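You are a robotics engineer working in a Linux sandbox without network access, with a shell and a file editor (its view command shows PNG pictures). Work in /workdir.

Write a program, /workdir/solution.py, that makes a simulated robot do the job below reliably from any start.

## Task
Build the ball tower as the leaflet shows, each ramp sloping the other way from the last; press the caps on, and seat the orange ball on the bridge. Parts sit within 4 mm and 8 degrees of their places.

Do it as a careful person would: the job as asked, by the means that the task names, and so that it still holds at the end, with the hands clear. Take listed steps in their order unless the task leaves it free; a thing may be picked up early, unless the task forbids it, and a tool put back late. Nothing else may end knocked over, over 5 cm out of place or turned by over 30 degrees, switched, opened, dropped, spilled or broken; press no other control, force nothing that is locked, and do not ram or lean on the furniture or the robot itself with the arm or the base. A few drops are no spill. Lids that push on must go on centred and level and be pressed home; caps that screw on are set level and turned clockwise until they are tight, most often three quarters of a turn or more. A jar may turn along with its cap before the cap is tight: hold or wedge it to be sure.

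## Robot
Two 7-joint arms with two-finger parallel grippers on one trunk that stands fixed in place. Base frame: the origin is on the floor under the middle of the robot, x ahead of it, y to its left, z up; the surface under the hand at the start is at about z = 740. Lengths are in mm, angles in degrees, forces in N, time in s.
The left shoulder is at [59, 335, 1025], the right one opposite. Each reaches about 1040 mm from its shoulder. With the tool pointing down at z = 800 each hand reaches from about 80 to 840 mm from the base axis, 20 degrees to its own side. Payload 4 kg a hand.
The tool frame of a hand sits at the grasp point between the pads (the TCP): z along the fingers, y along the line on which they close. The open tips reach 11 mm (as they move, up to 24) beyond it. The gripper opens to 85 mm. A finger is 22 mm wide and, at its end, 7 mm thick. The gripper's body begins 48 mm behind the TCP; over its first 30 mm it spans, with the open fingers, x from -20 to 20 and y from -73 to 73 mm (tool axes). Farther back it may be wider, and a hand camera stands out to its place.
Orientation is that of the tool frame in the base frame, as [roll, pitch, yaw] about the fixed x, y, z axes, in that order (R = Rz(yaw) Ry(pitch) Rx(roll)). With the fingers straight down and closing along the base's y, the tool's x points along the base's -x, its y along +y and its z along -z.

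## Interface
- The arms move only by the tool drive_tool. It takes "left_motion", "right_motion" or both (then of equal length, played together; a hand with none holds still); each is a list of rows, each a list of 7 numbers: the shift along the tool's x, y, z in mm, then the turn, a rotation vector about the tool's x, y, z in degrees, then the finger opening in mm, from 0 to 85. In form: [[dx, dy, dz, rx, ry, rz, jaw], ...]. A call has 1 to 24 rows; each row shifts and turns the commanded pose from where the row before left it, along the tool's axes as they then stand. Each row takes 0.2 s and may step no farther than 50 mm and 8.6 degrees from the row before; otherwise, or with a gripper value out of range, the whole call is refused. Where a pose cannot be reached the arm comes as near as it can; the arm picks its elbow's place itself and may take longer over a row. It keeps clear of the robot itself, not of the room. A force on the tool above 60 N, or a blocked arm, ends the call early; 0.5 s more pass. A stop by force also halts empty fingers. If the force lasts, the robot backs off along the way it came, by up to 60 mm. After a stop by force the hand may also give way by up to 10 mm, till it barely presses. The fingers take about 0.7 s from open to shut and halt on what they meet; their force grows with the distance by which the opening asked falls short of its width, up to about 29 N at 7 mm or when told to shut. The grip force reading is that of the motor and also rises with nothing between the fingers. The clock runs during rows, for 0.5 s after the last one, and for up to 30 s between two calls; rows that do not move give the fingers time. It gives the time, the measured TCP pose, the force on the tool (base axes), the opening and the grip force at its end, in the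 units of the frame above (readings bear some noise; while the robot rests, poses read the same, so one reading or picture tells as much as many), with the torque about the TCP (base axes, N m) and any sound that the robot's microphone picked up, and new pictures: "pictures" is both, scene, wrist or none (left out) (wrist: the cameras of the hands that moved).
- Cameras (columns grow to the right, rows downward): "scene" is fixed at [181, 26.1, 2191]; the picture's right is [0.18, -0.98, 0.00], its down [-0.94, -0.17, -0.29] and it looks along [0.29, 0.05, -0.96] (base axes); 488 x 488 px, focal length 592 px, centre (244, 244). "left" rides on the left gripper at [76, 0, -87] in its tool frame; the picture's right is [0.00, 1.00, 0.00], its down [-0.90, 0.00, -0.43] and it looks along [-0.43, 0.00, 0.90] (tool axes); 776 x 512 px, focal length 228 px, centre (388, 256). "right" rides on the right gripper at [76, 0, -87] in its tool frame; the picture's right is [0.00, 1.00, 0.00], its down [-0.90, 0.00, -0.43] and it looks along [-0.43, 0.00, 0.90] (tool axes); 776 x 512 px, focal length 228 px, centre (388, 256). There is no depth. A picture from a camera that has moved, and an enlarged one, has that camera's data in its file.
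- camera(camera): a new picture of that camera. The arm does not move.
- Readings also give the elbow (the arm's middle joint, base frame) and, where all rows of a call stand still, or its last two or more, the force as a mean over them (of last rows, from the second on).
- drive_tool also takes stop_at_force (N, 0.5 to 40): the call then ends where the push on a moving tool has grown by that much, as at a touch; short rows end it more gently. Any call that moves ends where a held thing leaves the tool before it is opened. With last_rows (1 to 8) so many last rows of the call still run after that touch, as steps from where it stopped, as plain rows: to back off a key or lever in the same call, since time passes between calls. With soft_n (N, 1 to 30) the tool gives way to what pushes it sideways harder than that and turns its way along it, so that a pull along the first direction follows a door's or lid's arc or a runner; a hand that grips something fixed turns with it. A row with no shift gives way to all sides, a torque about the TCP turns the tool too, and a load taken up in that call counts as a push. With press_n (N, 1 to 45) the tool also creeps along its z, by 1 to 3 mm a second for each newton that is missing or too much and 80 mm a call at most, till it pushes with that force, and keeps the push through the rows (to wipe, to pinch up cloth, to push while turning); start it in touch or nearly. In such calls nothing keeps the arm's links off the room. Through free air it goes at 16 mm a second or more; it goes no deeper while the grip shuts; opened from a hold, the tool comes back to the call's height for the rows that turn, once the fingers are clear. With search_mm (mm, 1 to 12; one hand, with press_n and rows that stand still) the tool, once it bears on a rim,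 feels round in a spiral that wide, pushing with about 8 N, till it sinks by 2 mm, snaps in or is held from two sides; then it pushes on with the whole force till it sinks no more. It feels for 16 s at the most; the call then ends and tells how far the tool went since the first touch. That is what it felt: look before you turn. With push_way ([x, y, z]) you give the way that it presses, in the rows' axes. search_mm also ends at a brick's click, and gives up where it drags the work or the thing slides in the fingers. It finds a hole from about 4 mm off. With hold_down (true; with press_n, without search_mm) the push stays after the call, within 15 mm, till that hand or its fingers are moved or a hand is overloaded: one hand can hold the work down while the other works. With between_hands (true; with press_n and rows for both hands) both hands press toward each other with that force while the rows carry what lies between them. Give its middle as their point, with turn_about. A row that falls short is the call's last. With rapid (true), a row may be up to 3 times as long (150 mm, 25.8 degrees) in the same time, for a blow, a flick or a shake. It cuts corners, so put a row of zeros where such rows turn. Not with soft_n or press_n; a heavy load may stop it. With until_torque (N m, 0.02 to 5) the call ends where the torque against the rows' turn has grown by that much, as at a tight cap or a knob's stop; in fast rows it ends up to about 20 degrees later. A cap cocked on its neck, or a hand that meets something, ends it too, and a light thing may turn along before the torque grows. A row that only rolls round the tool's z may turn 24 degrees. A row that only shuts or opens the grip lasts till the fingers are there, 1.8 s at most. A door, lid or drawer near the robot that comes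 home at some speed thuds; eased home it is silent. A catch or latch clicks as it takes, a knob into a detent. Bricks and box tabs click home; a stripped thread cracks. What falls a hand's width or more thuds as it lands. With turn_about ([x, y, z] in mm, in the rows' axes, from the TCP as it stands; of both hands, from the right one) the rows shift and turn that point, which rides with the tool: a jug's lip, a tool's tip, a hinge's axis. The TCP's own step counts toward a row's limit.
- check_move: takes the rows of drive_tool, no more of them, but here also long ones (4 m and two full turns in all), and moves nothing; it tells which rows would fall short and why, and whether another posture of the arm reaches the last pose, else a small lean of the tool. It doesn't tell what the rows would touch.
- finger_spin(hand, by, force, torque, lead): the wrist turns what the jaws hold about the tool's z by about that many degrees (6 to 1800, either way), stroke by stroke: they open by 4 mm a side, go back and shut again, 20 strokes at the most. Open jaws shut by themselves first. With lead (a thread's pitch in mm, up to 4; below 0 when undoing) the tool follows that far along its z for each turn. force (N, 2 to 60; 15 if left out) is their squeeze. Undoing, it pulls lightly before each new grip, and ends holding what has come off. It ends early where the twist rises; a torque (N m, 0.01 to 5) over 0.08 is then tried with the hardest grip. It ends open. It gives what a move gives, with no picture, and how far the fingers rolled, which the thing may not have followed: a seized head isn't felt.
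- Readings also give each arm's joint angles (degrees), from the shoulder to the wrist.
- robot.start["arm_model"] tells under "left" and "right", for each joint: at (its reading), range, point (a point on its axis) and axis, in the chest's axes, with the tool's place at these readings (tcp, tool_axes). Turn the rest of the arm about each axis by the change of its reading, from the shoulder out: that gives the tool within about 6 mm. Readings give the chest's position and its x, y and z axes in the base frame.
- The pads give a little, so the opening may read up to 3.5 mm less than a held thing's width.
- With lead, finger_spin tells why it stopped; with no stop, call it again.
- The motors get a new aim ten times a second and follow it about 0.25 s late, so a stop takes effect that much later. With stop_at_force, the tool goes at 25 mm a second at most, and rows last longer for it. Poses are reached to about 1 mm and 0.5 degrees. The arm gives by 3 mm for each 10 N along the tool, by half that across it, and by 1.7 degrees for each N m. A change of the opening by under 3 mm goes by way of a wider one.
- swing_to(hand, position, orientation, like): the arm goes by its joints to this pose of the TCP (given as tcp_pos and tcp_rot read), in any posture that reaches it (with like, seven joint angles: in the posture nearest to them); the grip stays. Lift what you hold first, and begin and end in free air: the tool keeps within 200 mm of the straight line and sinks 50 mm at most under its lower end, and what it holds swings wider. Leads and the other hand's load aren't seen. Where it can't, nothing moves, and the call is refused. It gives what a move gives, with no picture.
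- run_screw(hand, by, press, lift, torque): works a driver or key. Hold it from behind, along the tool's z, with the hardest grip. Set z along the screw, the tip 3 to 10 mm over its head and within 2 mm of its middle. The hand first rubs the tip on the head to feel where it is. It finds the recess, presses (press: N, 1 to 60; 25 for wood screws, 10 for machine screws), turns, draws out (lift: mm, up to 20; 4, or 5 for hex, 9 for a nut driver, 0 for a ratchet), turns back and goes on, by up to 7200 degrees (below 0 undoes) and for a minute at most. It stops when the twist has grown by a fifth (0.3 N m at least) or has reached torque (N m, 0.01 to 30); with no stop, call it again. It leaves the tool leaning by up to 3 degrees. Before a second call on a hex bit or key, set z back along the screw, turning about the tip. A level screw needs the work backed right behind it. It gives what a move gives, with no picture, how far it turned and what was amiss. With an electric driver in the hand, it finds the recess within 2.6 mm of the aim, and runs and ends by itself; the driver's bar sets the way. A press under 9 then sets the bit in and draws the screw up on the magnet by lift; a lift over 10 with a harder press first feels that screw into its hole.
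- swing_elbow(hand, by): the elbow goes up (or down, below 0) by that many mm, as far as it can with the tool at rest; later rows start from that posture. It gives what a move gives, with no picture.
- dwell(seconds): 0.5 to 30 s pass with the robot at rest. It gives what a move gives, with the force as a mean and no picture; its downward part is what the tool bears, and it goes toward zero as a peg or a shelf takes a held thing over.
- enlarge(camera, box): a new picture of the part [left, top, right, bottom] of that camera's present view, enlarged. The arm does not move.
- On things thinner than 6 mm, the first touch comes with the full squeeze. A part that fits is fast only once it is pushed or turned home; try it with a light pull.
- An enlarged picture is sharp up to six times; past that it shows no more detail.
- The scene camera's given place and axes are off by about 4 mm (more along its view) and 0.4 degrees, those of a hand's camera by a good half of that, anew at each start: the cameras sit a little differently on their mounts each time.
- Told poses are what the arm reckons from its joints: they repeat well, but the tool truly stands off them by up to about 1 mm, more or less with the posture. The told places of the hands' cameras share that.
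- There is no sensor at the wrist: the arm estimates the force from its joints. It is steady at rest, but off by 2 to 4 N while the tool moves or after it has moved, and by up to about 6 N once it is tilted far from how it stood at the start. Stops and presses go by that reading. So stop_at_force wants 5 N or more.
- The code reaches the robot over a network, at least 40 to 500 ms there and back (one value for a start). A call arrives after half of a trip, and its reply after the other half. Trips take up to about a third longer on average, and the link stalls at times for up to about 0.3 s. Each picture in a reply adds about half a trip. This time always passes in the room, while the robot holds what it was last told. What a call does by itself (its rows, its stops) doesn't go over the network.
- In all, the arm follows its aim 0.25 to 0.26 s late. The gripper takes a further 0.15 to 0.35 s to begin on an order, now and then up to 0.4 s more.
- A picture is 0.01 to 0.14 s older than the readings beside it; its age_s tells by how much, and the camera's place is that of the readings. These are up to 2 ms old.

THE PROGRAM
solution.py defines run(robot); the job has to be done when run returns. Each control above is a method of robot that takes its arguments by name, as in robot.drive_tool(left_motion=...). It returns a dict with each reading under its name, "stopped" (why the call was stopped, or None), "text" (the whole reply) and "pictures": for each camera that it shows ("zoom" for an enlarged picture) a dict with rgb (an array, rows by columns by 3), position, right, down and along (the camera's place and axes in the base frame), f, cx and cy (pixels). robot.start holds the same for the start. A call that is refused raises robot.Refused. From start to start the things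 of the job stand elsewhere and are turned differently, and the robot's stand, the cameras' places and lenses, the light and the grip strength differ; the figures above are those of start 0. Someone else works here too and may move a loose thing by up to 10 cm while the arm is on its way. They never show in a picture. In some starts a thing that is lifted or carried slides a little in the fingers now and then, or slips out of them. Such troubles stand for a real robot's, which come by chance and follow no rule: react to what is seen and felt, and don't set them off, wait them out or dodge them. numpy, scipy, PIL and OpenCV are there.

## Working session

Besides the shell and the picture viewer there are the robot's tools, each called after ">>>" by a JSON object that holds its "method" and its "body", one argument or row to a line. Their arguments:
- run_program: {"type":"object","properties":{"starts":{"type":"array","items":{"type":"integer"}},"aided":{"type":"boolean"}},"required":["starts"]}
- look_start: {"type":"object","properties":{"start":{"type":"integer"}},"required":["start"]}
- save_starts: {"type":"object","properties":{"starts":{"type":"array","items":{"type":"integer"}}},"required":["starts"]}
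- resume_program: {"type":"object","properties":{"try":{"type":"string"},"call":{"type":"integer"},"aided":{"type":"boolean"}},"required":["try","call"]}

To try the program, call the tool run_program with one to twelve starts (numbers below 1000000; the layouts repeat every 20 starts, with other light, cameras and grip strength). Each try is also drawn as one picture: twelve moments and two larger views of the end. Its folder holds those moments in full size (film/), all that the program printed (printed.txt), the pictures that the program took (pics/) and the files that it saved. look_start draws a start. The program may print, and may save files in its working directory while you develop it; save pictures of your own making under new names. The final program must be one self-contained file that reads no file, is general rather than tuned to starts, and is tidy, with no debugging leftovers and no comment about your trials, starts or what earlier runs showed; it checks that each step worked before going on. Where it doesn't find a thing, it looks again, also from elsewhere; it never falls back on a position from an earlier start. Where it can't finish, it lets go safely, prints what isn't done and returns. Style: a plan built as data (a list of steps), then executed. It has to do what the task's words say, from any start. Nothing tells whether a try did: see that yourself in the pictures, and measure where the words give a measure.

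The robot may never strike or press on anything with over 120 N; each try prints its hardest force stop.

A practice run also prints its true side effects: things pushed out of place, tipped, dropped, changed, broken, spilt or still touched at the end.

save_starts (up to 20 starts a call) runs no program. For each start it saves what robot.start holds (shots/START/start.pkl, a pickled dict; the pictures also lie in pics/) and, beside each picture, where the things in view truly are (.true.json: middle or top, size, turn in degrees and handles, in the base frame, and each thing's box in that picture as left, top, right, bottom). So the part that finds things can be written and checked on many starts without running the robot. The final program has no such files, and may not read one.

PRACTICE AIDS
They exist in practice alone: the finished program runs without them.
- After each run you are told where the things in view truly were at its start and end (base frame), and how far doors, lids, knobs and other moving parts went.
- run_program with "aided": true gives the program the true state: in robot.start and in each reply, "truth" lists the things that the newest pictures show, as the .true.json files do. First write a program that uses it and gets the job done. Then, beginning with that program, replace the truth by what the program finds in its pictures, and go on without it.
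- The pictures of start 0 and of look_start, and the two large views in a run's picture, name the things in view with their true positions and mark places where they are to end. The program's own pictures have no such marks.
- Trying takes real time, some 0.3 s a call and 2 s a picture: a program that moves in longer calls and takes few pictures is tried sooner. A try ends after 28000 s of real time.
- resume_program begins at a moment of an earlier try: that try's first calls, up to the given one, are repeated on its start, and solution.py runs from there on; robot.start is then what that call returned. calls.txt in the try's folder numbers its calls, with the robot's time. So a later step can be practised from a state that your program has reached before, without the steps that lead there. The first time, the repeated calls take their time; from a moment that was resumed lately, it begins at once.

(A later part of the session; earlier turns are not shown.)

```bash
cd /workdir; ls; ls src dev runs; cat runs/007_start0/printed.txt | head -150
```

```text
dev
pics
runs
shots
solution.py
src
start0
v
dev:
e1.py
e2.py
e3.py
e4.py
e5.py
g1.py
g2.py
geo.py
rect.py
sheet.py
xlib.py
zs.py

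runs:
002_start0
003_start0
004_start0
005_start0
006_start0
007_start0

src:
10_math.py
20_shape.py
nocorr
 [[0.22 0.38 2.44 0.17 0.14 0.16]
 [0.24 0.34 2.7  0.16 0.15 0.15]
 [0.24 0.35 2.65 0.16 0.12 0.15]
 [0.22 0.43 2.73 0.16 0.12 0.15]
 [0.24 0.43 2.93 0.16 0.14 0.15]]
corr
 [[0.3  0.39 3.09 0.09 0.11 0.15]
 [0.29 0.36 3.32 0.08 0.13 0.15]
 [0.18 0.34 1.71 0.07 0.12 0.17]
 [0.26 0.4  1.73 0.07 0.13 0.17]
 [0.28 0.36 1.94 0.08 0.08 0.16]]
[[[-0.08 -0.36  0.18 -0.14 -0.02 -0.02]
  [ 0.02 -0.36  0.58 -0.2  -0.1  -0.02]
  [ 0.02 -0.36  0.48 -0.14 -0.02 -0.02]
  [ 0.02 -0.56  0.48 -0.14 -0.02 -0.02]
  [ 0.32 -0.36  0.48 -0.14 -0.02 -0.02]]

 [[ 0.24  0.15 -0.4  -0.15 -0.13 -0.14]
  [ 0.14  0.25  0.   -0.09 -0.21 -0.14]
  [ 0.14  0.25 -0.1  -0.09 -0.21 -0.14]
  [-0.16  0.15  0.7  -0.09 -0.21 -0.14]
  [-0.36 -0.05  0.7  -0.15 -0.13 -0.14]]

 [[ 0.38  0.49  0.5  -0.19 -0.23 -0.  ]
  [ 0.48  0.29  1.   -0.11 -0.29 -0.  ]
  [ 0.48  0.29  0.9  -0.19 -0.23 -0.  ]
  [-0.22 -0.11  0.9  -0.19 -0.23 -0.  ]
  [-0.22 -0.01  0.9  -0.19 -0.23 -0.  ]]

 [[ 0.04 -0.42  0.54  0.07  0.19 -0.22]
  [ 0.04 -0.62  1.04  0.04  0.09 -0.22]
  [ 0.04 -0.62  1.04  0.04  0.09  0.28]
  [ 0.14 -0.32  0.04  0.07  0.19  0.28]
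  [ 0.14 -0.02  0.24  0.04  0.09  0.28]]]
t123.6 l [435 -31 880] -> [435.1, -32.4, 885.9] [-179.8, 0.2, -60.1] F [1.3, 0.4, 1.4] w 45.1 0.1 q7 15.4 
t124.7 l [435 -31 828] -> [435.3, -32.0, 834.4] [-179.9, 0.1, -60.1] F [-0.2, 0.2, 1.3] w 45.1 0.1 q7 15.4 
[('yellow pillar', [435.0, -31.0, 764.0])]
t126.4 l [435 -31 778] -> [435.9, -31.1, 783.9] [-179.9, 0.1, -60.1] F [1.4, 0.6, 1.1] w 45.1 0.1 q7 15.2 
t128.0 l grip -> [435.8, -31.2, 783.8] [-179.9, 0.1, -60.1] F [1.9, 0.6, 0.9] w 22.7 28.7 q7 15.2 
t130.0 l [435 -31 880] -> [435.6, -31.3, 885.1] [-179.9, 0.1, -60.1] F [0.6, 0.2, 0.9] w 22.7 28.8 q7 16.1 
t132.8 l [602.2 230.1 900. ] -> [601.0, 229.3, 906.0] [-179.9, 0.1, -60.1] F [0.8, -1.2, 0.3] w 22.7 28.5 q7 49.2 
t135.3 l [602.2 230.1 811. ] -> [601.3, 230.1, 817.1] [-179.9, 0.1, -60.1] F [2.0, 0.7, 0.3] w 22.7 29.1 q7 49.9 
t137.1 l [602.2 230.1 802. ] -> [601.8, 229.9, 808.3] [-179.9, 0.1, -60.1] F [0.6, 1.0, 0.7] w 22.7 28.7 q7 49.9 
t138.4 l yelA held -> [601.8, 229.9, 808.4] [-179.9, 0.1, -60.1] F [0.3, 1.0, 0.5] w 22.7 29.3 q7 49.9 
t139.7 l [602.2 230.1 798. ] -> [601.9, 229.9, 804.2] [-179.9, 0.1, -60.1] F [-0.1, 0.4, 0.4] w 22.7 28.8 q7 49.9 
t141.0 l yelA held -> [602.0, 229.8, 804.4] [-179.9, 0.1, -60.1] F [-0.3, 0.4, 0.7] w 22.7 29.2 q7 49.9 
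t142.1 l [602.2 230.1 795. ] -> [602.1, 229.9, 803.6] [-179.9, 0.1, -60.1] F [-0.8, 1.6, 5.0] w 22.7 28.6 q7 49.9 
t143.4 l yelA held -> [602.1, 229.9, 803.6] [-179.9, 0.1, -60.1] F [-0.8, 1.8, 5.1] w 22.7 28.9 q7 49.9 
t144.8 l [602.2 230.1 798. ] -> [602.0, 230.1, 804.5] [-180.0, 0.1, -60.1] F [0.7, 1.2, 0.7] w 22.7 28.9 q7 49.9 
t146.6 l grip -> [602.0, 230.1, 804.6] [-179.9, 0.1, -60.1] F [1.0, 0.9, 0.9] w 40.5 0.0 q7 49.9 
t148.4 l [602.2 230.1 868. ] -> [601.5, 230.1, 873.6] [-180.0, 0.1, -60.1] F [0.2, 0.5, -0.7] w 40.5 0.1 q7 49.7 
[('yellow pillar', [602.0, 230.0, 784.0], 0)]
t150.6 l [500 400 950] -> [498.5, 400.1, 955.8] [-179.9, 0.0, -60.1] F [0.8, -1.0, 1.8] w 40.5 0.0 q7 69.3 
t152.7 r [ 730 -214  880] -> [729.3, -213.7, 880.5] [-180.0, 0.0, 89.8] F [-1.3, 0.1, -1.5] w 40.5 0.0 q7 75.0 
t153.8 r [ 730 -214  828] -> [729.3, -214.6, 827.9] [179.9, 0.0, 89.9] F [0.1, 0.5, -0.6] w 40.5 0.1 q7 74.3 
[('yellow pillar', [730.0, -214.0, 764.0])]
t155.6 r [ 730 -214  778] -> [729.4, -214.6, 777.2] [179.9, 0.0, 89.9] F [-0.3, -0.5, -0.4] w 40.5 0.1 q7 73.8 
t157.1 r grip -> [729.5, -214.6, 778.4] [179.9, 0.0, 89.9] F [0.8, -0.8, -1.2] w 22.7 28.8 q7 73.8 
t158.3 r [ 730 -214  880] -> [729.4, -214.2, 879.8] [179.9, -0.1, 89.9] F [-0.7, -0.5, -1.2] w 22.7 28.6 q7 75.1 
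t160.2 r [603.6   0.1 900. ] -> [602.9, -0.1, 899.8] [179.8, 0.1, 89.8] F [0.4, 0.3, -1.4] w 22.7 28.9 q7 51.8 
t161.9 r [603.6   0.1 811. ] -> [602.8, -0.1, 810.0] [179.9, 0.0, 89.9] F [-0.2, 0.4, -0.4] w 22.7 28.7 q7 50.7 
t163.8 r [603.6   0.1 802. ] -> [602.5, -0.0, 801.6] [-179.9, 0.0, 89.9] F [-2.6, 0.1, -0.7] w 22.7 29.6 q7 50.8 
t165.1 r yelB held -> [602.8, 0.1, 801.9] [-179.9, 0.0, 89.9] F [-2.9, 0.6, -1.0] w 22.7 29.4 q7 50.8 
t166.3 r [603.6   0.1 798. ] -> [602.8, 0.0, 798.5] [179.9, 0.0, 89.8] F [-0.8, 0.2, -0.4] w 22.7 29.3 q7 50.6 
t167.6 r yelB held -> [602.8, 0.0, 798.5] [179.9, 0.0, 89.9] F [-0.2, -0.1, -0.3] w 22.7 28.8 q7 50.6 
t168.7 r [603.6   0.1 795. ] -> [602.8, 0.0, 798.5] [-180.0, 0.0, 89.9] F [-2.0, -0.7, 5.1] w 22.7 28.7 q7 50.7 
t170.0 r yelB held -> [602.8, 0.1, 798.5] [-180.0, 0.0, 89.9] F [-2.3, -0.5, 5.0] w 22.7 29.1 q7 50.7 
t171.3 r [603.6   0.1 798. ] -> [602.8, 0.1, 798.5] [179.9, 0.0, 89.9] F [-0.9, 0.6, 1.4] w 22.7 28.6 q7 50.6 
t173.0 r grip -> [602.7, 0.0, 797.4] [179.9, 0.0, 89.9] F [-0.8, 0.3, -1.3] w 40.5 0.1 q7 50.6 
t174.1 r [603.6   0.1 868. ] -> [602.4, -0.2, 867.3] [179.9, -0.1, 89.8] F [-0.2, -0.3, -1.0] w 40.5 0.0 q7 51.5 
[('yellow pillar', [602.0, 230.0, 784.0], 0), ('yellow pillar', [603.0, 0.0, 784.0], 0)]
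t176.2 r [ 507 -184  880] -> [505.7, -184.2, 879.7] [179.9, -0.1, 91.8] F [-0.1, 0.8, -1.4] w 45.6 0.0 q7 62.6 
t177.3 r [ 507 -184  821] -> [506.3, -184.4, 821.3] [180.0, 0.0, 91.9] F [0.0, -0.2, -0.5] w 45.6 0.1 q7 60.6 
[('tower ramp', [507.0, -184.0, 759.0])]
t179.1 r [ 507 -184  771] -> [506.4, -184.0, 770.7] [-180.0, 0.0, 91.8] F [-0.2, -0.6, -0.9] w 45.6 0.1 q7 58.9 
t180.8 r grip -> [506.3, -184.0, 770.8] [-180.0, 0.0, 91.9] F [-0.6, 0.1, -1.3] w 28.9 28.1 q7 58.9 
t182.1 r [ 507 -184  880] -> [506.4, -184.7, 880.3] [-180.0, -0.1, 91.9] F [0.8, -0.3, -1.6] w 28.9 29.1 q7 62.3 
t184.5 r [602.2 115.1 900. ] -> [601.9, 115.0, 899.6] [179.9, 0.1, 90.0] F [-0.2, -0.7, -0.5] w 28.9 28.5 q7 48.0 
t185.9 r [602.2 115.1 842. ] -> [601.9, 114.3, 842.3] [179.9, 0.0, 90.1] F [0.1, -1.0, -2.6] w 28.9 28.4 q7 46.7 
t187.8 r [602.2 115.1 833. ] -> [602.0, 115.0, 833.3] [179.9, 0.0, 90.1] F [-0.8, -0.2, -1.9] w 28.9 28.7 q7 46.6 
t189.1 r ramp held -> [602.0, 115.0, 833.1] [179.9, 0.0, 90.1] F [-1.2, 0.0, -1.4] w 28.9 29.1 q7 46.6 
t190.4 r [602.2 115.1 829. ] -> [601.9, 115.0, 829.3] [179.9, 0.0, 90.1] F [0.4, 0.9, -1.3] w 28.9 28.9 q7 46.5 
t191.7 r ramp held -> [601.9, 115.0, 829.3] [179.9, 0.0, 90.1] F [-0.1, 0.5, -1.6] w 28.9 29.0 q7 46.5 
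t192.7 r [602.2 115.1 826. ] -> [602.1, 115.3, 829.0] [179.9, 0.0, 90.1] F [0.3, -1.4, 3.7] w 28.9 29.1 q7 46.6 
t194.0 r ramp held -> [602.1, 115.3, 829.0] [179.9, 0.0, 90.1] F [0.7, -1.2, 3.4] w 28.9 28.5 q7 46.6 
t195.3 r [602.2 115.1 829. ] -> [601.6, 114.9, 829.1] [179.9, 0.0, 90.1] F [0.1, 0.7, 0.7] w 28.9 28.9 q7 46.5 
t197.2 r grip -> [601.6, 114.8, 829.1] [179.9, 0.0, 90.1] F [-0.2, 0.4, -0.1] w 44.8 0.1 q7 46.5 
t198.4 r [602.2 115.1 899. ] -> [602.0, 115.3, 899.6] [179.8, 0.0, 90.1] F [0.6, 0.8, -1.6] w 44.8 0.1 q7 48.0 
[('yellow pillar', [602.0, 230.0, 784.0], 0), ('yellow pillar', [602.0, 0.0, 784.0], 0), ('tower ramp', [602.0, 115.0, 817.0], 0)]
t202.4 r [ 450 -300  950] -> [449.8, -299.4, 950.4] [179.9, 0.0, 90.1] F [-0.2, -0.2, -2.1] w 44.8 0.0 q7 78.6 
t204.7 l [695.6 188.4 880. ] -> [695.3, 188.1, 885.6] [-180.0, 0.0, -90.0] F [3.0, 1.8, 0.8] w 40.5 0.1 q7 75.1 
t205.8 l [695.6 188.4 817. ] -> [695.9, 188.3, 823.4] [-179.9, 0.0, -90.0] F [0.3, 1.6, 1.5] w 40.5 0.1 q7 74.8 
[]
t208.3 l [695.6 188.4 767. ] -> [695.3, 188.5, 773.6] [-180.0, 0.0, -90.0] F [0.6, 1.8, 1.2] w 40.5 0.1 q7 74.5 
t209.8 l grip -> [695.3, 188.5, 773.8] [-180.0, 0.0, -90.0] F [0.8, 1.8, 1.0] w 20.5 28.5 q7 74.5 
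t211.8 l [695.6 188.4 880. ] -> [695.2, 188.0, 886.0] [-179.9, 0.0, -90.0] F [1.7, -2.2, -0.1] w 20.5 28.8 q7 74.8 
t213.8 l [602.2 230.1 900. ] -> [601.7, 230.2, 905.8] [-180.0, 0.0, -90.0] F [0.6, -1.3, 1.1] w 20.5 29.3 q7 76.4 
t215.1 l [602.2 230.1 852. ] -> [602.7, 230.2, 858.7] [-180.0, 0.0, -90.0] F [1.5, 0.0, 0.1] w 20.5 29.2 q7 76.0 
t217.0 l [602.2 230.1 843. ] -> [602.3, 230.2, 849.4] [-180.0, 0.0, -90.0] F [2.1, -1.1, -1.1] w 20.5 28.9 q7 75.9 
t218.2 l cap held -> [602.4, 230.2, 849.6] [-180.0, 0.0, -90.0] F [1.8, -0.6, -0.8] w 20.5 28.7 q7 75.9 
t219.4 l [602.2 230.1 841. ] -> [602.5, 229.9, 846.8] [-180.0, 0.0, -90.0] F [1.0, -0.8, -0.4] w 20.5 28.9 q7 75.8 
t220.7 l cap held -> [602.6, 229.9, 847.1] [-180.0, 0.0, -90.0] F [1.0, -1.0, -0.4] w 20.5 28.8 q7 75.8 
t221.7 l [602.2 230.1 839. ] -> [602.6, 230.0, 845.5] [-180.0, 0.0, -90.0] F [0.3, -0.7, 0.8] w 20.5 28.8 q7 75.8 
t223.0 l cap held -> [602.6, 230.0, 845.5] [-180.0, 0.0, -90.0] F [0.3, -0.8, 0.7] w 20.5 28.8 q7 75.8 
t224.1 l [602.2 230.1 836. ] -> [602.6, 230.0, 845.5] [-180.0, 0.0, -90.0] F [-1.1, -0.2, 5.3] w 20.5 28.4 q7 75.8 
t225.4 l cap held -> [602.6, 230.0, 845.5] [-180.0, 0.0, -90.0] F [-1.1, -0.3, 5.3] w 20.5 28.5 q7 75.8 
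t226.4 l [602.2 230.1 833. ] -> [602.7, 230.0, 845.5] [-180.0, 0.0, -90.0] F [-2.8, 0.2, 10.3] w 20.5 29.3 q7 75.8 
t227.7 l cap held -> [602.7, 230.0, 845.5] [-180.0, 0.0, -90.0] F [-2.8, 0.2, 10.3] w 20.5 28.7 q7 75.8 
t229.5 l [602.2 230.1 839. ] -> [602.6, 230.0, 845.5] [-180.0, 0.0, -90.0] F [0.0, -0.5, 0.9] w 20.5 28.9 q7 75.8 
t231.2 l grip -> [602.6, 230.0, 845.5] [-180.0, 0.0, -90.0] F [-0.2, -0.6, 0.2] w 40.8 0.0 q7 75.8 
t232.2 l [602.2 230.1 909. ] -> [602.2, 230.2, 916.2] [-179.9, 0.0, -90.0] F [0.1, 0.5, 0.9] w 40.8 0.1 q7 76.1 
[('yellow pillar', [602.0, 230.0, 784.0], 0), ('yellow pillar', [602.0, 0.0, 784.0], 0), ('tower ramp', [602.0, 115.0, 817.0], 0)]
t234.2 l [602.2 230.1 839. ] -> [602.5, 229.6, 845.1] [-180.0, 0.0, -89.9] F [1.6, 1.5, 1.4] w 40.8 0.0 q7 75.3 
t235.6 l grip -> [602.5, 229.6, 845.3] [-180.0, 0.0, -90.0] F [1.4, 1.6, 1.3] w 20.5 29.1 q7 75.4 
t237.0 l dwell -> [602.5, 229.6, 845.3] [-180.0, 0.0, -90.0] F [1.2, 1.3, 1.3] w 20.5 29.0 q7 75.4 
t237.9 l [602.2 230.1 842. ] -> [602.7, 229.7, 848.5] [-180.0, 0.0, -90.0] F [0.7, 1.7, 1.1] w 20.5 29.1 q7 75.4 
t239.1 l dwell -> [602.6, 229.7, 848.2] [-180.0, 0.0, -90.0] F [0.6, 1.6, 1.2] w 20.5 28.5 q7 75.4 
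t240.0 l [602.2 230.1 845. ] -> [602.4, 229.7, 851.6] [-180.0, 0.0, -90.0] F [0.2, 1.8, 1.2] w 20.5 28.5 q7 75.4 
t241.3 l dwell -> [602.2, 229.7, 851.4] [-180.0, 0.0, -90.0] F [0.3, 1.7, 1.4] w 20.5 28.4 q7 75.4 
t242.2 l [602.2 230.1 848. ] -> [602.4, 229.7, 854.9] [-180.0, 0.0, -90.0] F [1.1, 1.2, 1.3] w 20.5 29.0 q7 75.4 
t243.5 l dwell -> [602.4, 229.7, 854.5] [-180.0, 0.0, -90.0] F [1.0, 1.3, 1.3] w 20.5 28.8 q7 75.4 
t244.4 l [602.2 230.1 851. ] -> [602.1, 229.9, 858.0] [-180.0, 0.0, -90.0] F [0.7, 0.8, 1.1] w 20.5 28.5 q7 75.4 
t245.7 l dwell -> [602.1, 229.9, 857.6] [-180.0, 0.0, -90.0] F [0.7, 0.7, 1.6] w 20.5 28.7 q7 75.4 
```

```bash
cd /workdir; cat src/10_math.py src/20_shape.py; cat dev/xlib.py dev/e5.py
```

```text
"""Builds the ball tower of the leaflet with a two-armed robot.

The hand cameras find the parts: a colour search gives rough places, and the edges of each
part's solid model are then fitted to enlarged pictures. The job is a list of steps (PLAN),
each of which fetches one part, measures it in the fingers, sets it on its seat and checks it.
Lengths are in mm and angles in degrees; a pose is a 4 x 4 matrix in the robot's base frame.
"""
import itertools
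from dataclasses import dataclass, field

import cv2
import numpy as np
from scipy import ndimage
from scipy.optimize import least_squares
from scipy.spatial import ConvexHull
from scipy.spatial.transform import Rotation

HANDS = ("left", "right")
UP = np.array([0.0, 0.0, 1.0])


# ---------------------------------------------------------------- poses

def pose(position=(0, 0, 0), rotation=None):
    matrix = np.eye(4)
    matrix[:3, 3] = position
    if rotation is not None:
        matrix[:3, :3] = rotation
    return matrix


def turn(axis, angle):
    return pose(rotation=Rotation.from_euler(axis, angle, degrees=True).as_matrix())


def shift(x=0.0, y=0.0, z=0.0):
    return pose((x, y, z))


def upright(x, y, z, yaw=0.0):
    return shift(x, y, z) @ turn("z", yaw)


def nudge(step):
    """The pose for a shift (three numbers) and a rotation vector (three more)."""
    return pose(step[:3], Rotation.from_rotvec(np.asarray(step[3:], float), degrees=True).as_matrix())


def step_of(matrix):
    return np.r_[matrix[:3, 3], Rotation.from_matrix(matrix[:3, :3]).as_rotvec(degrees=True)]


def inverse(matrix):
    return pose(-matrix[:3, :3].T @ matrix[:3, 3], matrix[:3, :3].T)


def apply(matrix, points):
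    return np.asarray(points, float) @ matrix[:3, :3].T + matrix[:3, 3]


def yaw_of(matrix):
    return float(np.degrees(np.arctan2(matrix[1, 0], matrix[0, 0])))


def lean_of(matrix):
    return float(np.degrees(np.arccos(np.clip(matrix[2, 2], -1, 1))))


def wrap(angle):
    return (angle + 180.0) % 360.0 - 180.0


def norm(vectors):
    return np.linalg.norm(vectors, axis=-1)


def apart(a, b):
    """The level distance between two poses."""
    return float(norm(a[:2, 3] - b[:2, 3]))


def circle(radius, count, z=0.0, centre=(0.0, 0.0), start=0.0):
    angles = np.radians(start) + np.arange(count) * 2 * np.pi / count
    return np.c_[centre[0] + radius * np.cos(angles), centre[1] + radius * np.sin(angles), np.full(count, z)]


def corners(xs, ys, zs):
    return np.array(list(itertools.product(xs, ys, zs)), float)


# ---------------------------------------------------------------- solid models

class Shape:
    """A part as convex solids, with the edges that a camera can see on it."""

    def __init__(self, spacing):
        self.spacing = spacing
        self.solids = []
        self.faces = []
        self.lathes = []
        self.balls = []
        self.points = np.zeros((0, 3))
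        self.tangents = np.zeros((0, 3))

    def _edge_points(self, points, tangents):
        self.points = np.vstack([self.points, points])
        self.tangents = np.vstack([self.tangents, tangents])

    def line(self, *path):
        path = np.array(path, float)
        for a, b in zip(path, path[1:]):
            count = int(norm(b - a) / self.spacing + 0.73) or 1
            along = (np.arange(count)[:, None] + 0.5) / count
            self._edge_points(a + along * (b - a), np.tile((b - a) / norm(b - a), (count, 1)))

    def ring(self, radius, z, centre=(0.0, 0.0)):
        count = max(int(2 * np.pi * radius / self.spacing + 0.73), 10)
        self._edge_points(circle(radius, count, z, centre), circle(1.0, count, start=90))

    def solid(self, points, edges=True):
        points = np.array(points, float)
        planes = ConvexHull(points).equations
        faces = planes[~np.tril(planes[:, :3] @ planes[:, :3].T > 0.99999, -1).any(1)]
        self.solids.append(points)
        self.faces.append(faces)
        if edges:
            on_face = np.abs(points @ faces[:, :3].T + faces[:, 3]) < 0.01
            for a, b in itertools.combinations(range(len(points)), 2):
                if (on_face[a] & on_face[b]).sum() > 1:
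                    self.line(points[a], points[b])

    def box(self, xs, ys, zs, edges=True):
        self.solid(corners(xs, ys, zs), edges)

    def plate(self, outline, ys, edges=True):
        """An outline in x and z, drawn out along y."""
        self.solid([(x, y, z) for x, z in outline for y in ys], edges)

    def lathe(self, profile, centre=(0.0, 0.0), rings=()):
        """A round body from (radius, height) pairs; rings picks the pairs that are sharp edges."""
        self.solid(np.vstack([circle(r, 16, z, centre) for r, z in profile]), edges=False)
        self.lathes.append((np.array(centre, float), np.array(profile, float)))
        for index in rings:
            self.ring(*profile[index], centre)

    def ball(self, radius, centre):
        centre = np.array(centre, float)
        levels = np.radians(np.arange(-75, 76, 30))
        self.solid(centre + np.vstack([circle(radius * np.cos(a), 10, radius * np.sin(a)) for a in levels]), False)
        self.balls.append((centre, radius))

    def _contours(self, eye):
        """Where the round bodies turn away from the eye."""
        for centre, profile in self.lathes:
            reach = max(norm(eye[:2] - centre), 1e-6)
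            bearing = np.arctan2(*(eye[:2] - centre)[::-1])
            for (r0, z0), (r1, z1) in zip(profile, profile[1:]):
                cosine = (r0 + (r0 - r1) / (z1 - z0) * (z0 - eye[2])) / reach
                if abs(cosine) >= 1:
                    continue
                count = int((z1 - z0) / self.spacing + 0.73) or 1
                along = (np.arange(count)[:, None] + 0.5) / count
                for angle in bearing + np.arccos(cosine) * np.array([-1, 1]):
                    out = np.array([np.cos(angle), np.sin(angle)])
                    a, b = np.r_[centre + r0 * out, z0], np.r_[centre + r1 * out, z1]
                    yield a + along * (b - a), np.tile((b - a) / norm(b - a), (count, 1))
        for centre, radius in self.balls:
            sight = eye - centre
            axes = Rotation.align_vectors([sight], [UP])[0].as_matrix()
            sine = radius / norm(sight)
            rim = circle(radius * np.sqrt(1 - sine ** 2), 40, radius * sine)
            yield centre + rim @ axes.T, circle(1.0, 40, start=90) @ axes.T

    def edges(self, eye):
        points, tangents = zip((self.points, self.tangents), *self._contours(eye))
        return np.vstack(points), np.vstack(tangents)

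    def hides(self, points, eye):
        """Which of the points lie behind a solid, seen from the eye."""
        hidden = np.zeros(len(points), bool)
        for faces in self.faces:
            at_point = points @ faces[:, :3].T + faces[:, 3] + 0.08
            rate = faces[:, :3] @ eye + faces[:, 3] + 0.08 - at_point
            crossing = -at_point / np.where(np.abs(rate) < 1e-9, 1e-9, rate)
            enter = np.where(rate < 0, crossing, 0).max(1).clip(0)
            leave = np.where(rate >= 0, crossing, 1).min(1).clip(max=1)
            hidden |= enter < leave
        return hidden

    def distance(self, points):
        """About how far each point is from the solids, and never more than it truly is."""
        return np.min([(points @ faces[:, :3].T + faces[:, 3]).max(1) for faces in self.faces], axis=0)

    @property
    def vertices(self):
        return np.vstack(self.solids)


import numpy as np, pickle, time
from scipy.spatial.transform import Rotation as Rot
def R_of(rpy): return Rot.from_euler('xyz', rpy, degrees=True).as_matrix()
def rot(ax,a): return Rot.from_euler(ax,a,degrees=True).as_matrix()
def down(yaw, tilt=0):
    """tool x points along yaw; tilt>0 leans the tool z toward +x of the tool"""
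    return rot('z',yaw)@rot('x',180)@rot('y',tilt)
CAMP=np.array([76,0,-87.])
class X:
    def __init__(s,robot):
        s.r=robot; s.st=robot.start; s.jaw={'left':85,'right':85}; s.log=[]
    def pose(s,h): return np.array(s.st[h+'_tcp_pos']),R_of(s.st[h+'_tcp_rot'])
    def rows(s,h,p,R,jaw,step=45,via=None):
        p0,R0=s.pose(h)
        rv=Rot.from_matrix(R0.T@R).as_rotvec()
        if via is not None and np.sign(rv[2])!=via:
            a=np.linalg.norm(rv); rv=rv*(a-2*np.pi)/a
        n=int(max(np.ceil(np.linalg.norm(p-p0)/step),np.ceil(np.degrees(np.linalg.norm(rv))/8),1))
        rows=[];Rc=R0
        for i in range(n):
            rows.append([float(x) for x in list(Rc.T@(p-p0)/n)+list(np.degrees(rv)/n)+[jaw]]); Rc=Rc@Rot.from_rotvec(rv/n).as_matrix()
        return rows
    def go(s,h,p,R=None,jaw=None,step=45,via=None,**kw):
        if jaw is not None: s.jaw[h]=jaw
        if R is None: R=s.pose(h)[1]
        rows=s.rows(h,np.array(p,float),R,s.jaw[h],step,via)
        for i in range(0,len(rows),24):
            s.st=s.r.drive_tool(**{h+'_motion':rows[i:i+24]},**kw)
            if s.st['stopped']: break
        s.show(h,p)
        return s.st
    def grip(s,h,jaw,n=1,**kw):
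        s.jaw[h]=jaw
        s.st=s.r.drive_tool(**{h+'_motion':[[0,0,0,0,0,0,jaw]]*n},**kw); s.show(h,'grip')
    def show(s,h,tag=''):
        st=s.st
        extra=[l for l in st['text'].split('\n') if not l.startswith(('left_','right_','chest','time'))]
        print('t%.1f'%st['time'],h,tag if isinstance(tag,str) else np.round(tag,1),'->',st[h+'_tcp_pos'],st[h+'_tcp_rot'],'F',st[h+'_contact_force'],'T',st[h+'_torque'],'w',st[h+'_grip_width'],st[h+'_finger_force'],'q',st[h+'_joint angles'],'el',st[h+'_elbow'],st['stopped'],extra)
    def proj(s,h,P):
        p,R=s.pose(h); q=R.T@(np.array(P,float)-p)-CAMP
        z=q@[-.4308,0,.9025]
        return 388+227.8*q[1]/z,256+227.8*(q@[-.9025,0,-.4308])/z
    def snap(s,h,tag,P=None,zoom=1):
        if P is None:
            r=s.r.camera(camera=h); pic=r['pictures'][h]
        else:
            u,v=s.proj(h,P) if len(P)==3 else P
            w,hh=388/zoom,256/zoom
            u=min(max(u,w),776-w); v=min(max(v,hh),512-hh)
            r=s.r.enlarge(camera=h,box=[int(round(u-w)),int(round(v-hh)),int(round(u+w)),int(round(v+hh))]); pic=r['pictures']['zoom']
        s.log.append(dict(tag=tag,pic=pic,truth=r.get('truth'),st={k:v for k,v in s.st.items() if k not in('pictures',)},hand=h))
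        return pic
    def save(s): pickle.dump(s.log,open('log.pkl','wb'))
def short(s,h,tag=''):
    st=s.st
    extra=[l[:110] for l in st['text'].split('\n') if not l.startswith(('left_','right_','chest','time','left joints','right joints'))]
    print('t%.1f'%st['time'],h[0],tag if isinstance(tag,str) else np.round(tag,1),'->',st[h+'_tcp_pos'],st[h+'_tcp_rot'],'F',st[h+'_contact_force'],'w',st[h+'_grip_width'],st[h+'_finger_force'],'q7',st[h+'_joint angles'][6],extra or '')
X.show=short
def fine(x,h,p,R,n=3):
    x.go(h,p,R)
    for i in range(n):
        x.st=x.r.drive_tool(**{h+'_motion':[[0,0,0,0,0,0,x.jaw[h]]]})
        q,Q=x.pose(h)
        if np.linalg.norm(q-p)<0.35 and np.degrees(Rot.from_matrix(Q.T@R).magnitude())<0.2: break
        x.go(h,p,R)
class Y(X):
    """tracks the commanded pose"""
    def __init__(s,robot):
        X.__init__(s,robot); s.cmd={h:X.pose(s,h) for h in('left','right')}
    def rows(s,h,p,R,jaw,step=45,via=None):
        keep=s.pose; s.pose=lambda hh:s.cmd[hh]
        r=X.rows(s,h,p,R,jaw,step,via); s.pose=keep; s.cmd[h]=(np.array(p,float),R); return r
    def err(s,h,p,R):
        q,Q=s.pose(h); return np.r_[q-p,Rot.from_matrix(Q@R.T).as_rotvec(degrees=True)]
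    def hold(s,h,n=2): s.st=s.r.drive_tool(**{h+'_motion':[[0,0,0,0,0,0,s.jaw[h]]]*n})
def run(robot):
    x=Y(robot); L='left'; Rr='right'; rng=np.random.default_rng(0)
    np.set_printoptions(precision=2,suppress=True,linewidth=200)
    sh=X.show; X.show=lambda *a:None
    x.go(Rr,[450,-300,950],down(120))
    E=[]
    for i in range(12):
        p=np.array([rng.uniform(450,620),rng.uniform(50,250),rng.uniform(860,980)]); R=down(rng.uniform(230,340))
        x.go(L,p+[0,0,50],R); x.go(L,p+[0,0,13],R,step=10); e=[x.err(L,p+[0,0,13],R)]
        x.hold(L); e.append(x.err(L,p+[0,0,13],R))
        c=-.5*e[-1] if i%2 else np.zeros(6)
        R2=Rot.from_rotvec(c[3:],degrees=True).as_matrix()@R
        x.go(L,p+c[:3]+[0,0,13],R2); x.hold(L); e.append(x.err(L,p+[0,0,13],R))
        x.go(L,p+c[:3]+[0,0,8],R2,step=1.5); e.append(x.err(L,p+[0,0,8],R))
        x.go(L,p+c[:3],R2,step=1.5); e.append(x.err(L,p,R)); E.append(e)
    E=np.array(E); print('nocorr\n',np.sqrt((E[0::2]**2).mean(0))); print('corr\n',np.sqrt((E[1::2]**2).mean(0))); print(E[:4])
    X.show=sh
    def pick(h,xy,z,yaw,jaw):
        x.go(h,[*xy,880],down(yaw),jaw=jaw); x.go(h,[*xy,z+50]); x.snap(h,'pre',[388,250],2)
        ts=[t for t in x.log[-1]['truth'] if np.hypot(*(np.array(t['centre'][:2])-xy))<40]; print([(t['name'],t['centre']) for t in ts])
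        x.go(h,np.array([*xy,z]),down(yaw),step=15); x.grip(h,0); x.go(h,[*xy,880],down(yaw))
    def place(h,xy,z,yaw,jaw,tag,up=13,off=(0,0),extra=(0,)):
        xy=np.array(xy)+off; R=down(yaw)
        x.go(h,[*xy,900],R); x.go(h,[*xy,z+up],R,step=20)
        for e in extra:
            x.go(h,[*xy,z-e],R,step=1.5); x.hold(h,3); x.show(h,tag+' held')
        x.snap(h,tag+'_in',[388,260],2.5)
        x.go(h,[*xy,z],R,step=1.5)
        x.grip(h,jaw,3); x.go(h,[*xy,z+70],R); x.snap(h,tag+'_after',[388,230],2.5)
        print([(t['name'],t['centre'],t['tilt']) for t in x.log[-1]['truth'] if t['foot_top_z'][0]>745])
    pick(L,[435,-31],778,300,45); place(L,[602.15,230.1],798,300,40,'yelA',extra=(-4,0,3))
    x.go(L,[500,400,950],down(300))
    pick(Rr,[730,-214],778,90,40); place(Rr,[602.15,0.1],798,90,40,'yelB',off=(1.5,0),extra=(-4,0,3))
    pick(Rr,[507,-184],771,92,45); place(Rr,[602.15,115.1],829,90,45,'ramp',extra=(-4,0,3))
    x.go(Rr,[450,-300,950],down(90))
    pick(L,[695.55,188.4],767,270,40); place(L,[602.15,230.1],839,270,40,'cap',extra=(-4,-2,0,3,6))
    R=down(270)
    x.go(L,[602.15,230.1,839],R,step=15); x.grip(L,0); x.hold(L,3); x.show(L,'dwell')
    for i in range(4):
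        x.go(L,[602.15,230.1,842+3*i],R); x.hold(L,3); x.show(L,'dwell')
    x.snap(L,'pull',[388,260],2.5)
    x.save()
```

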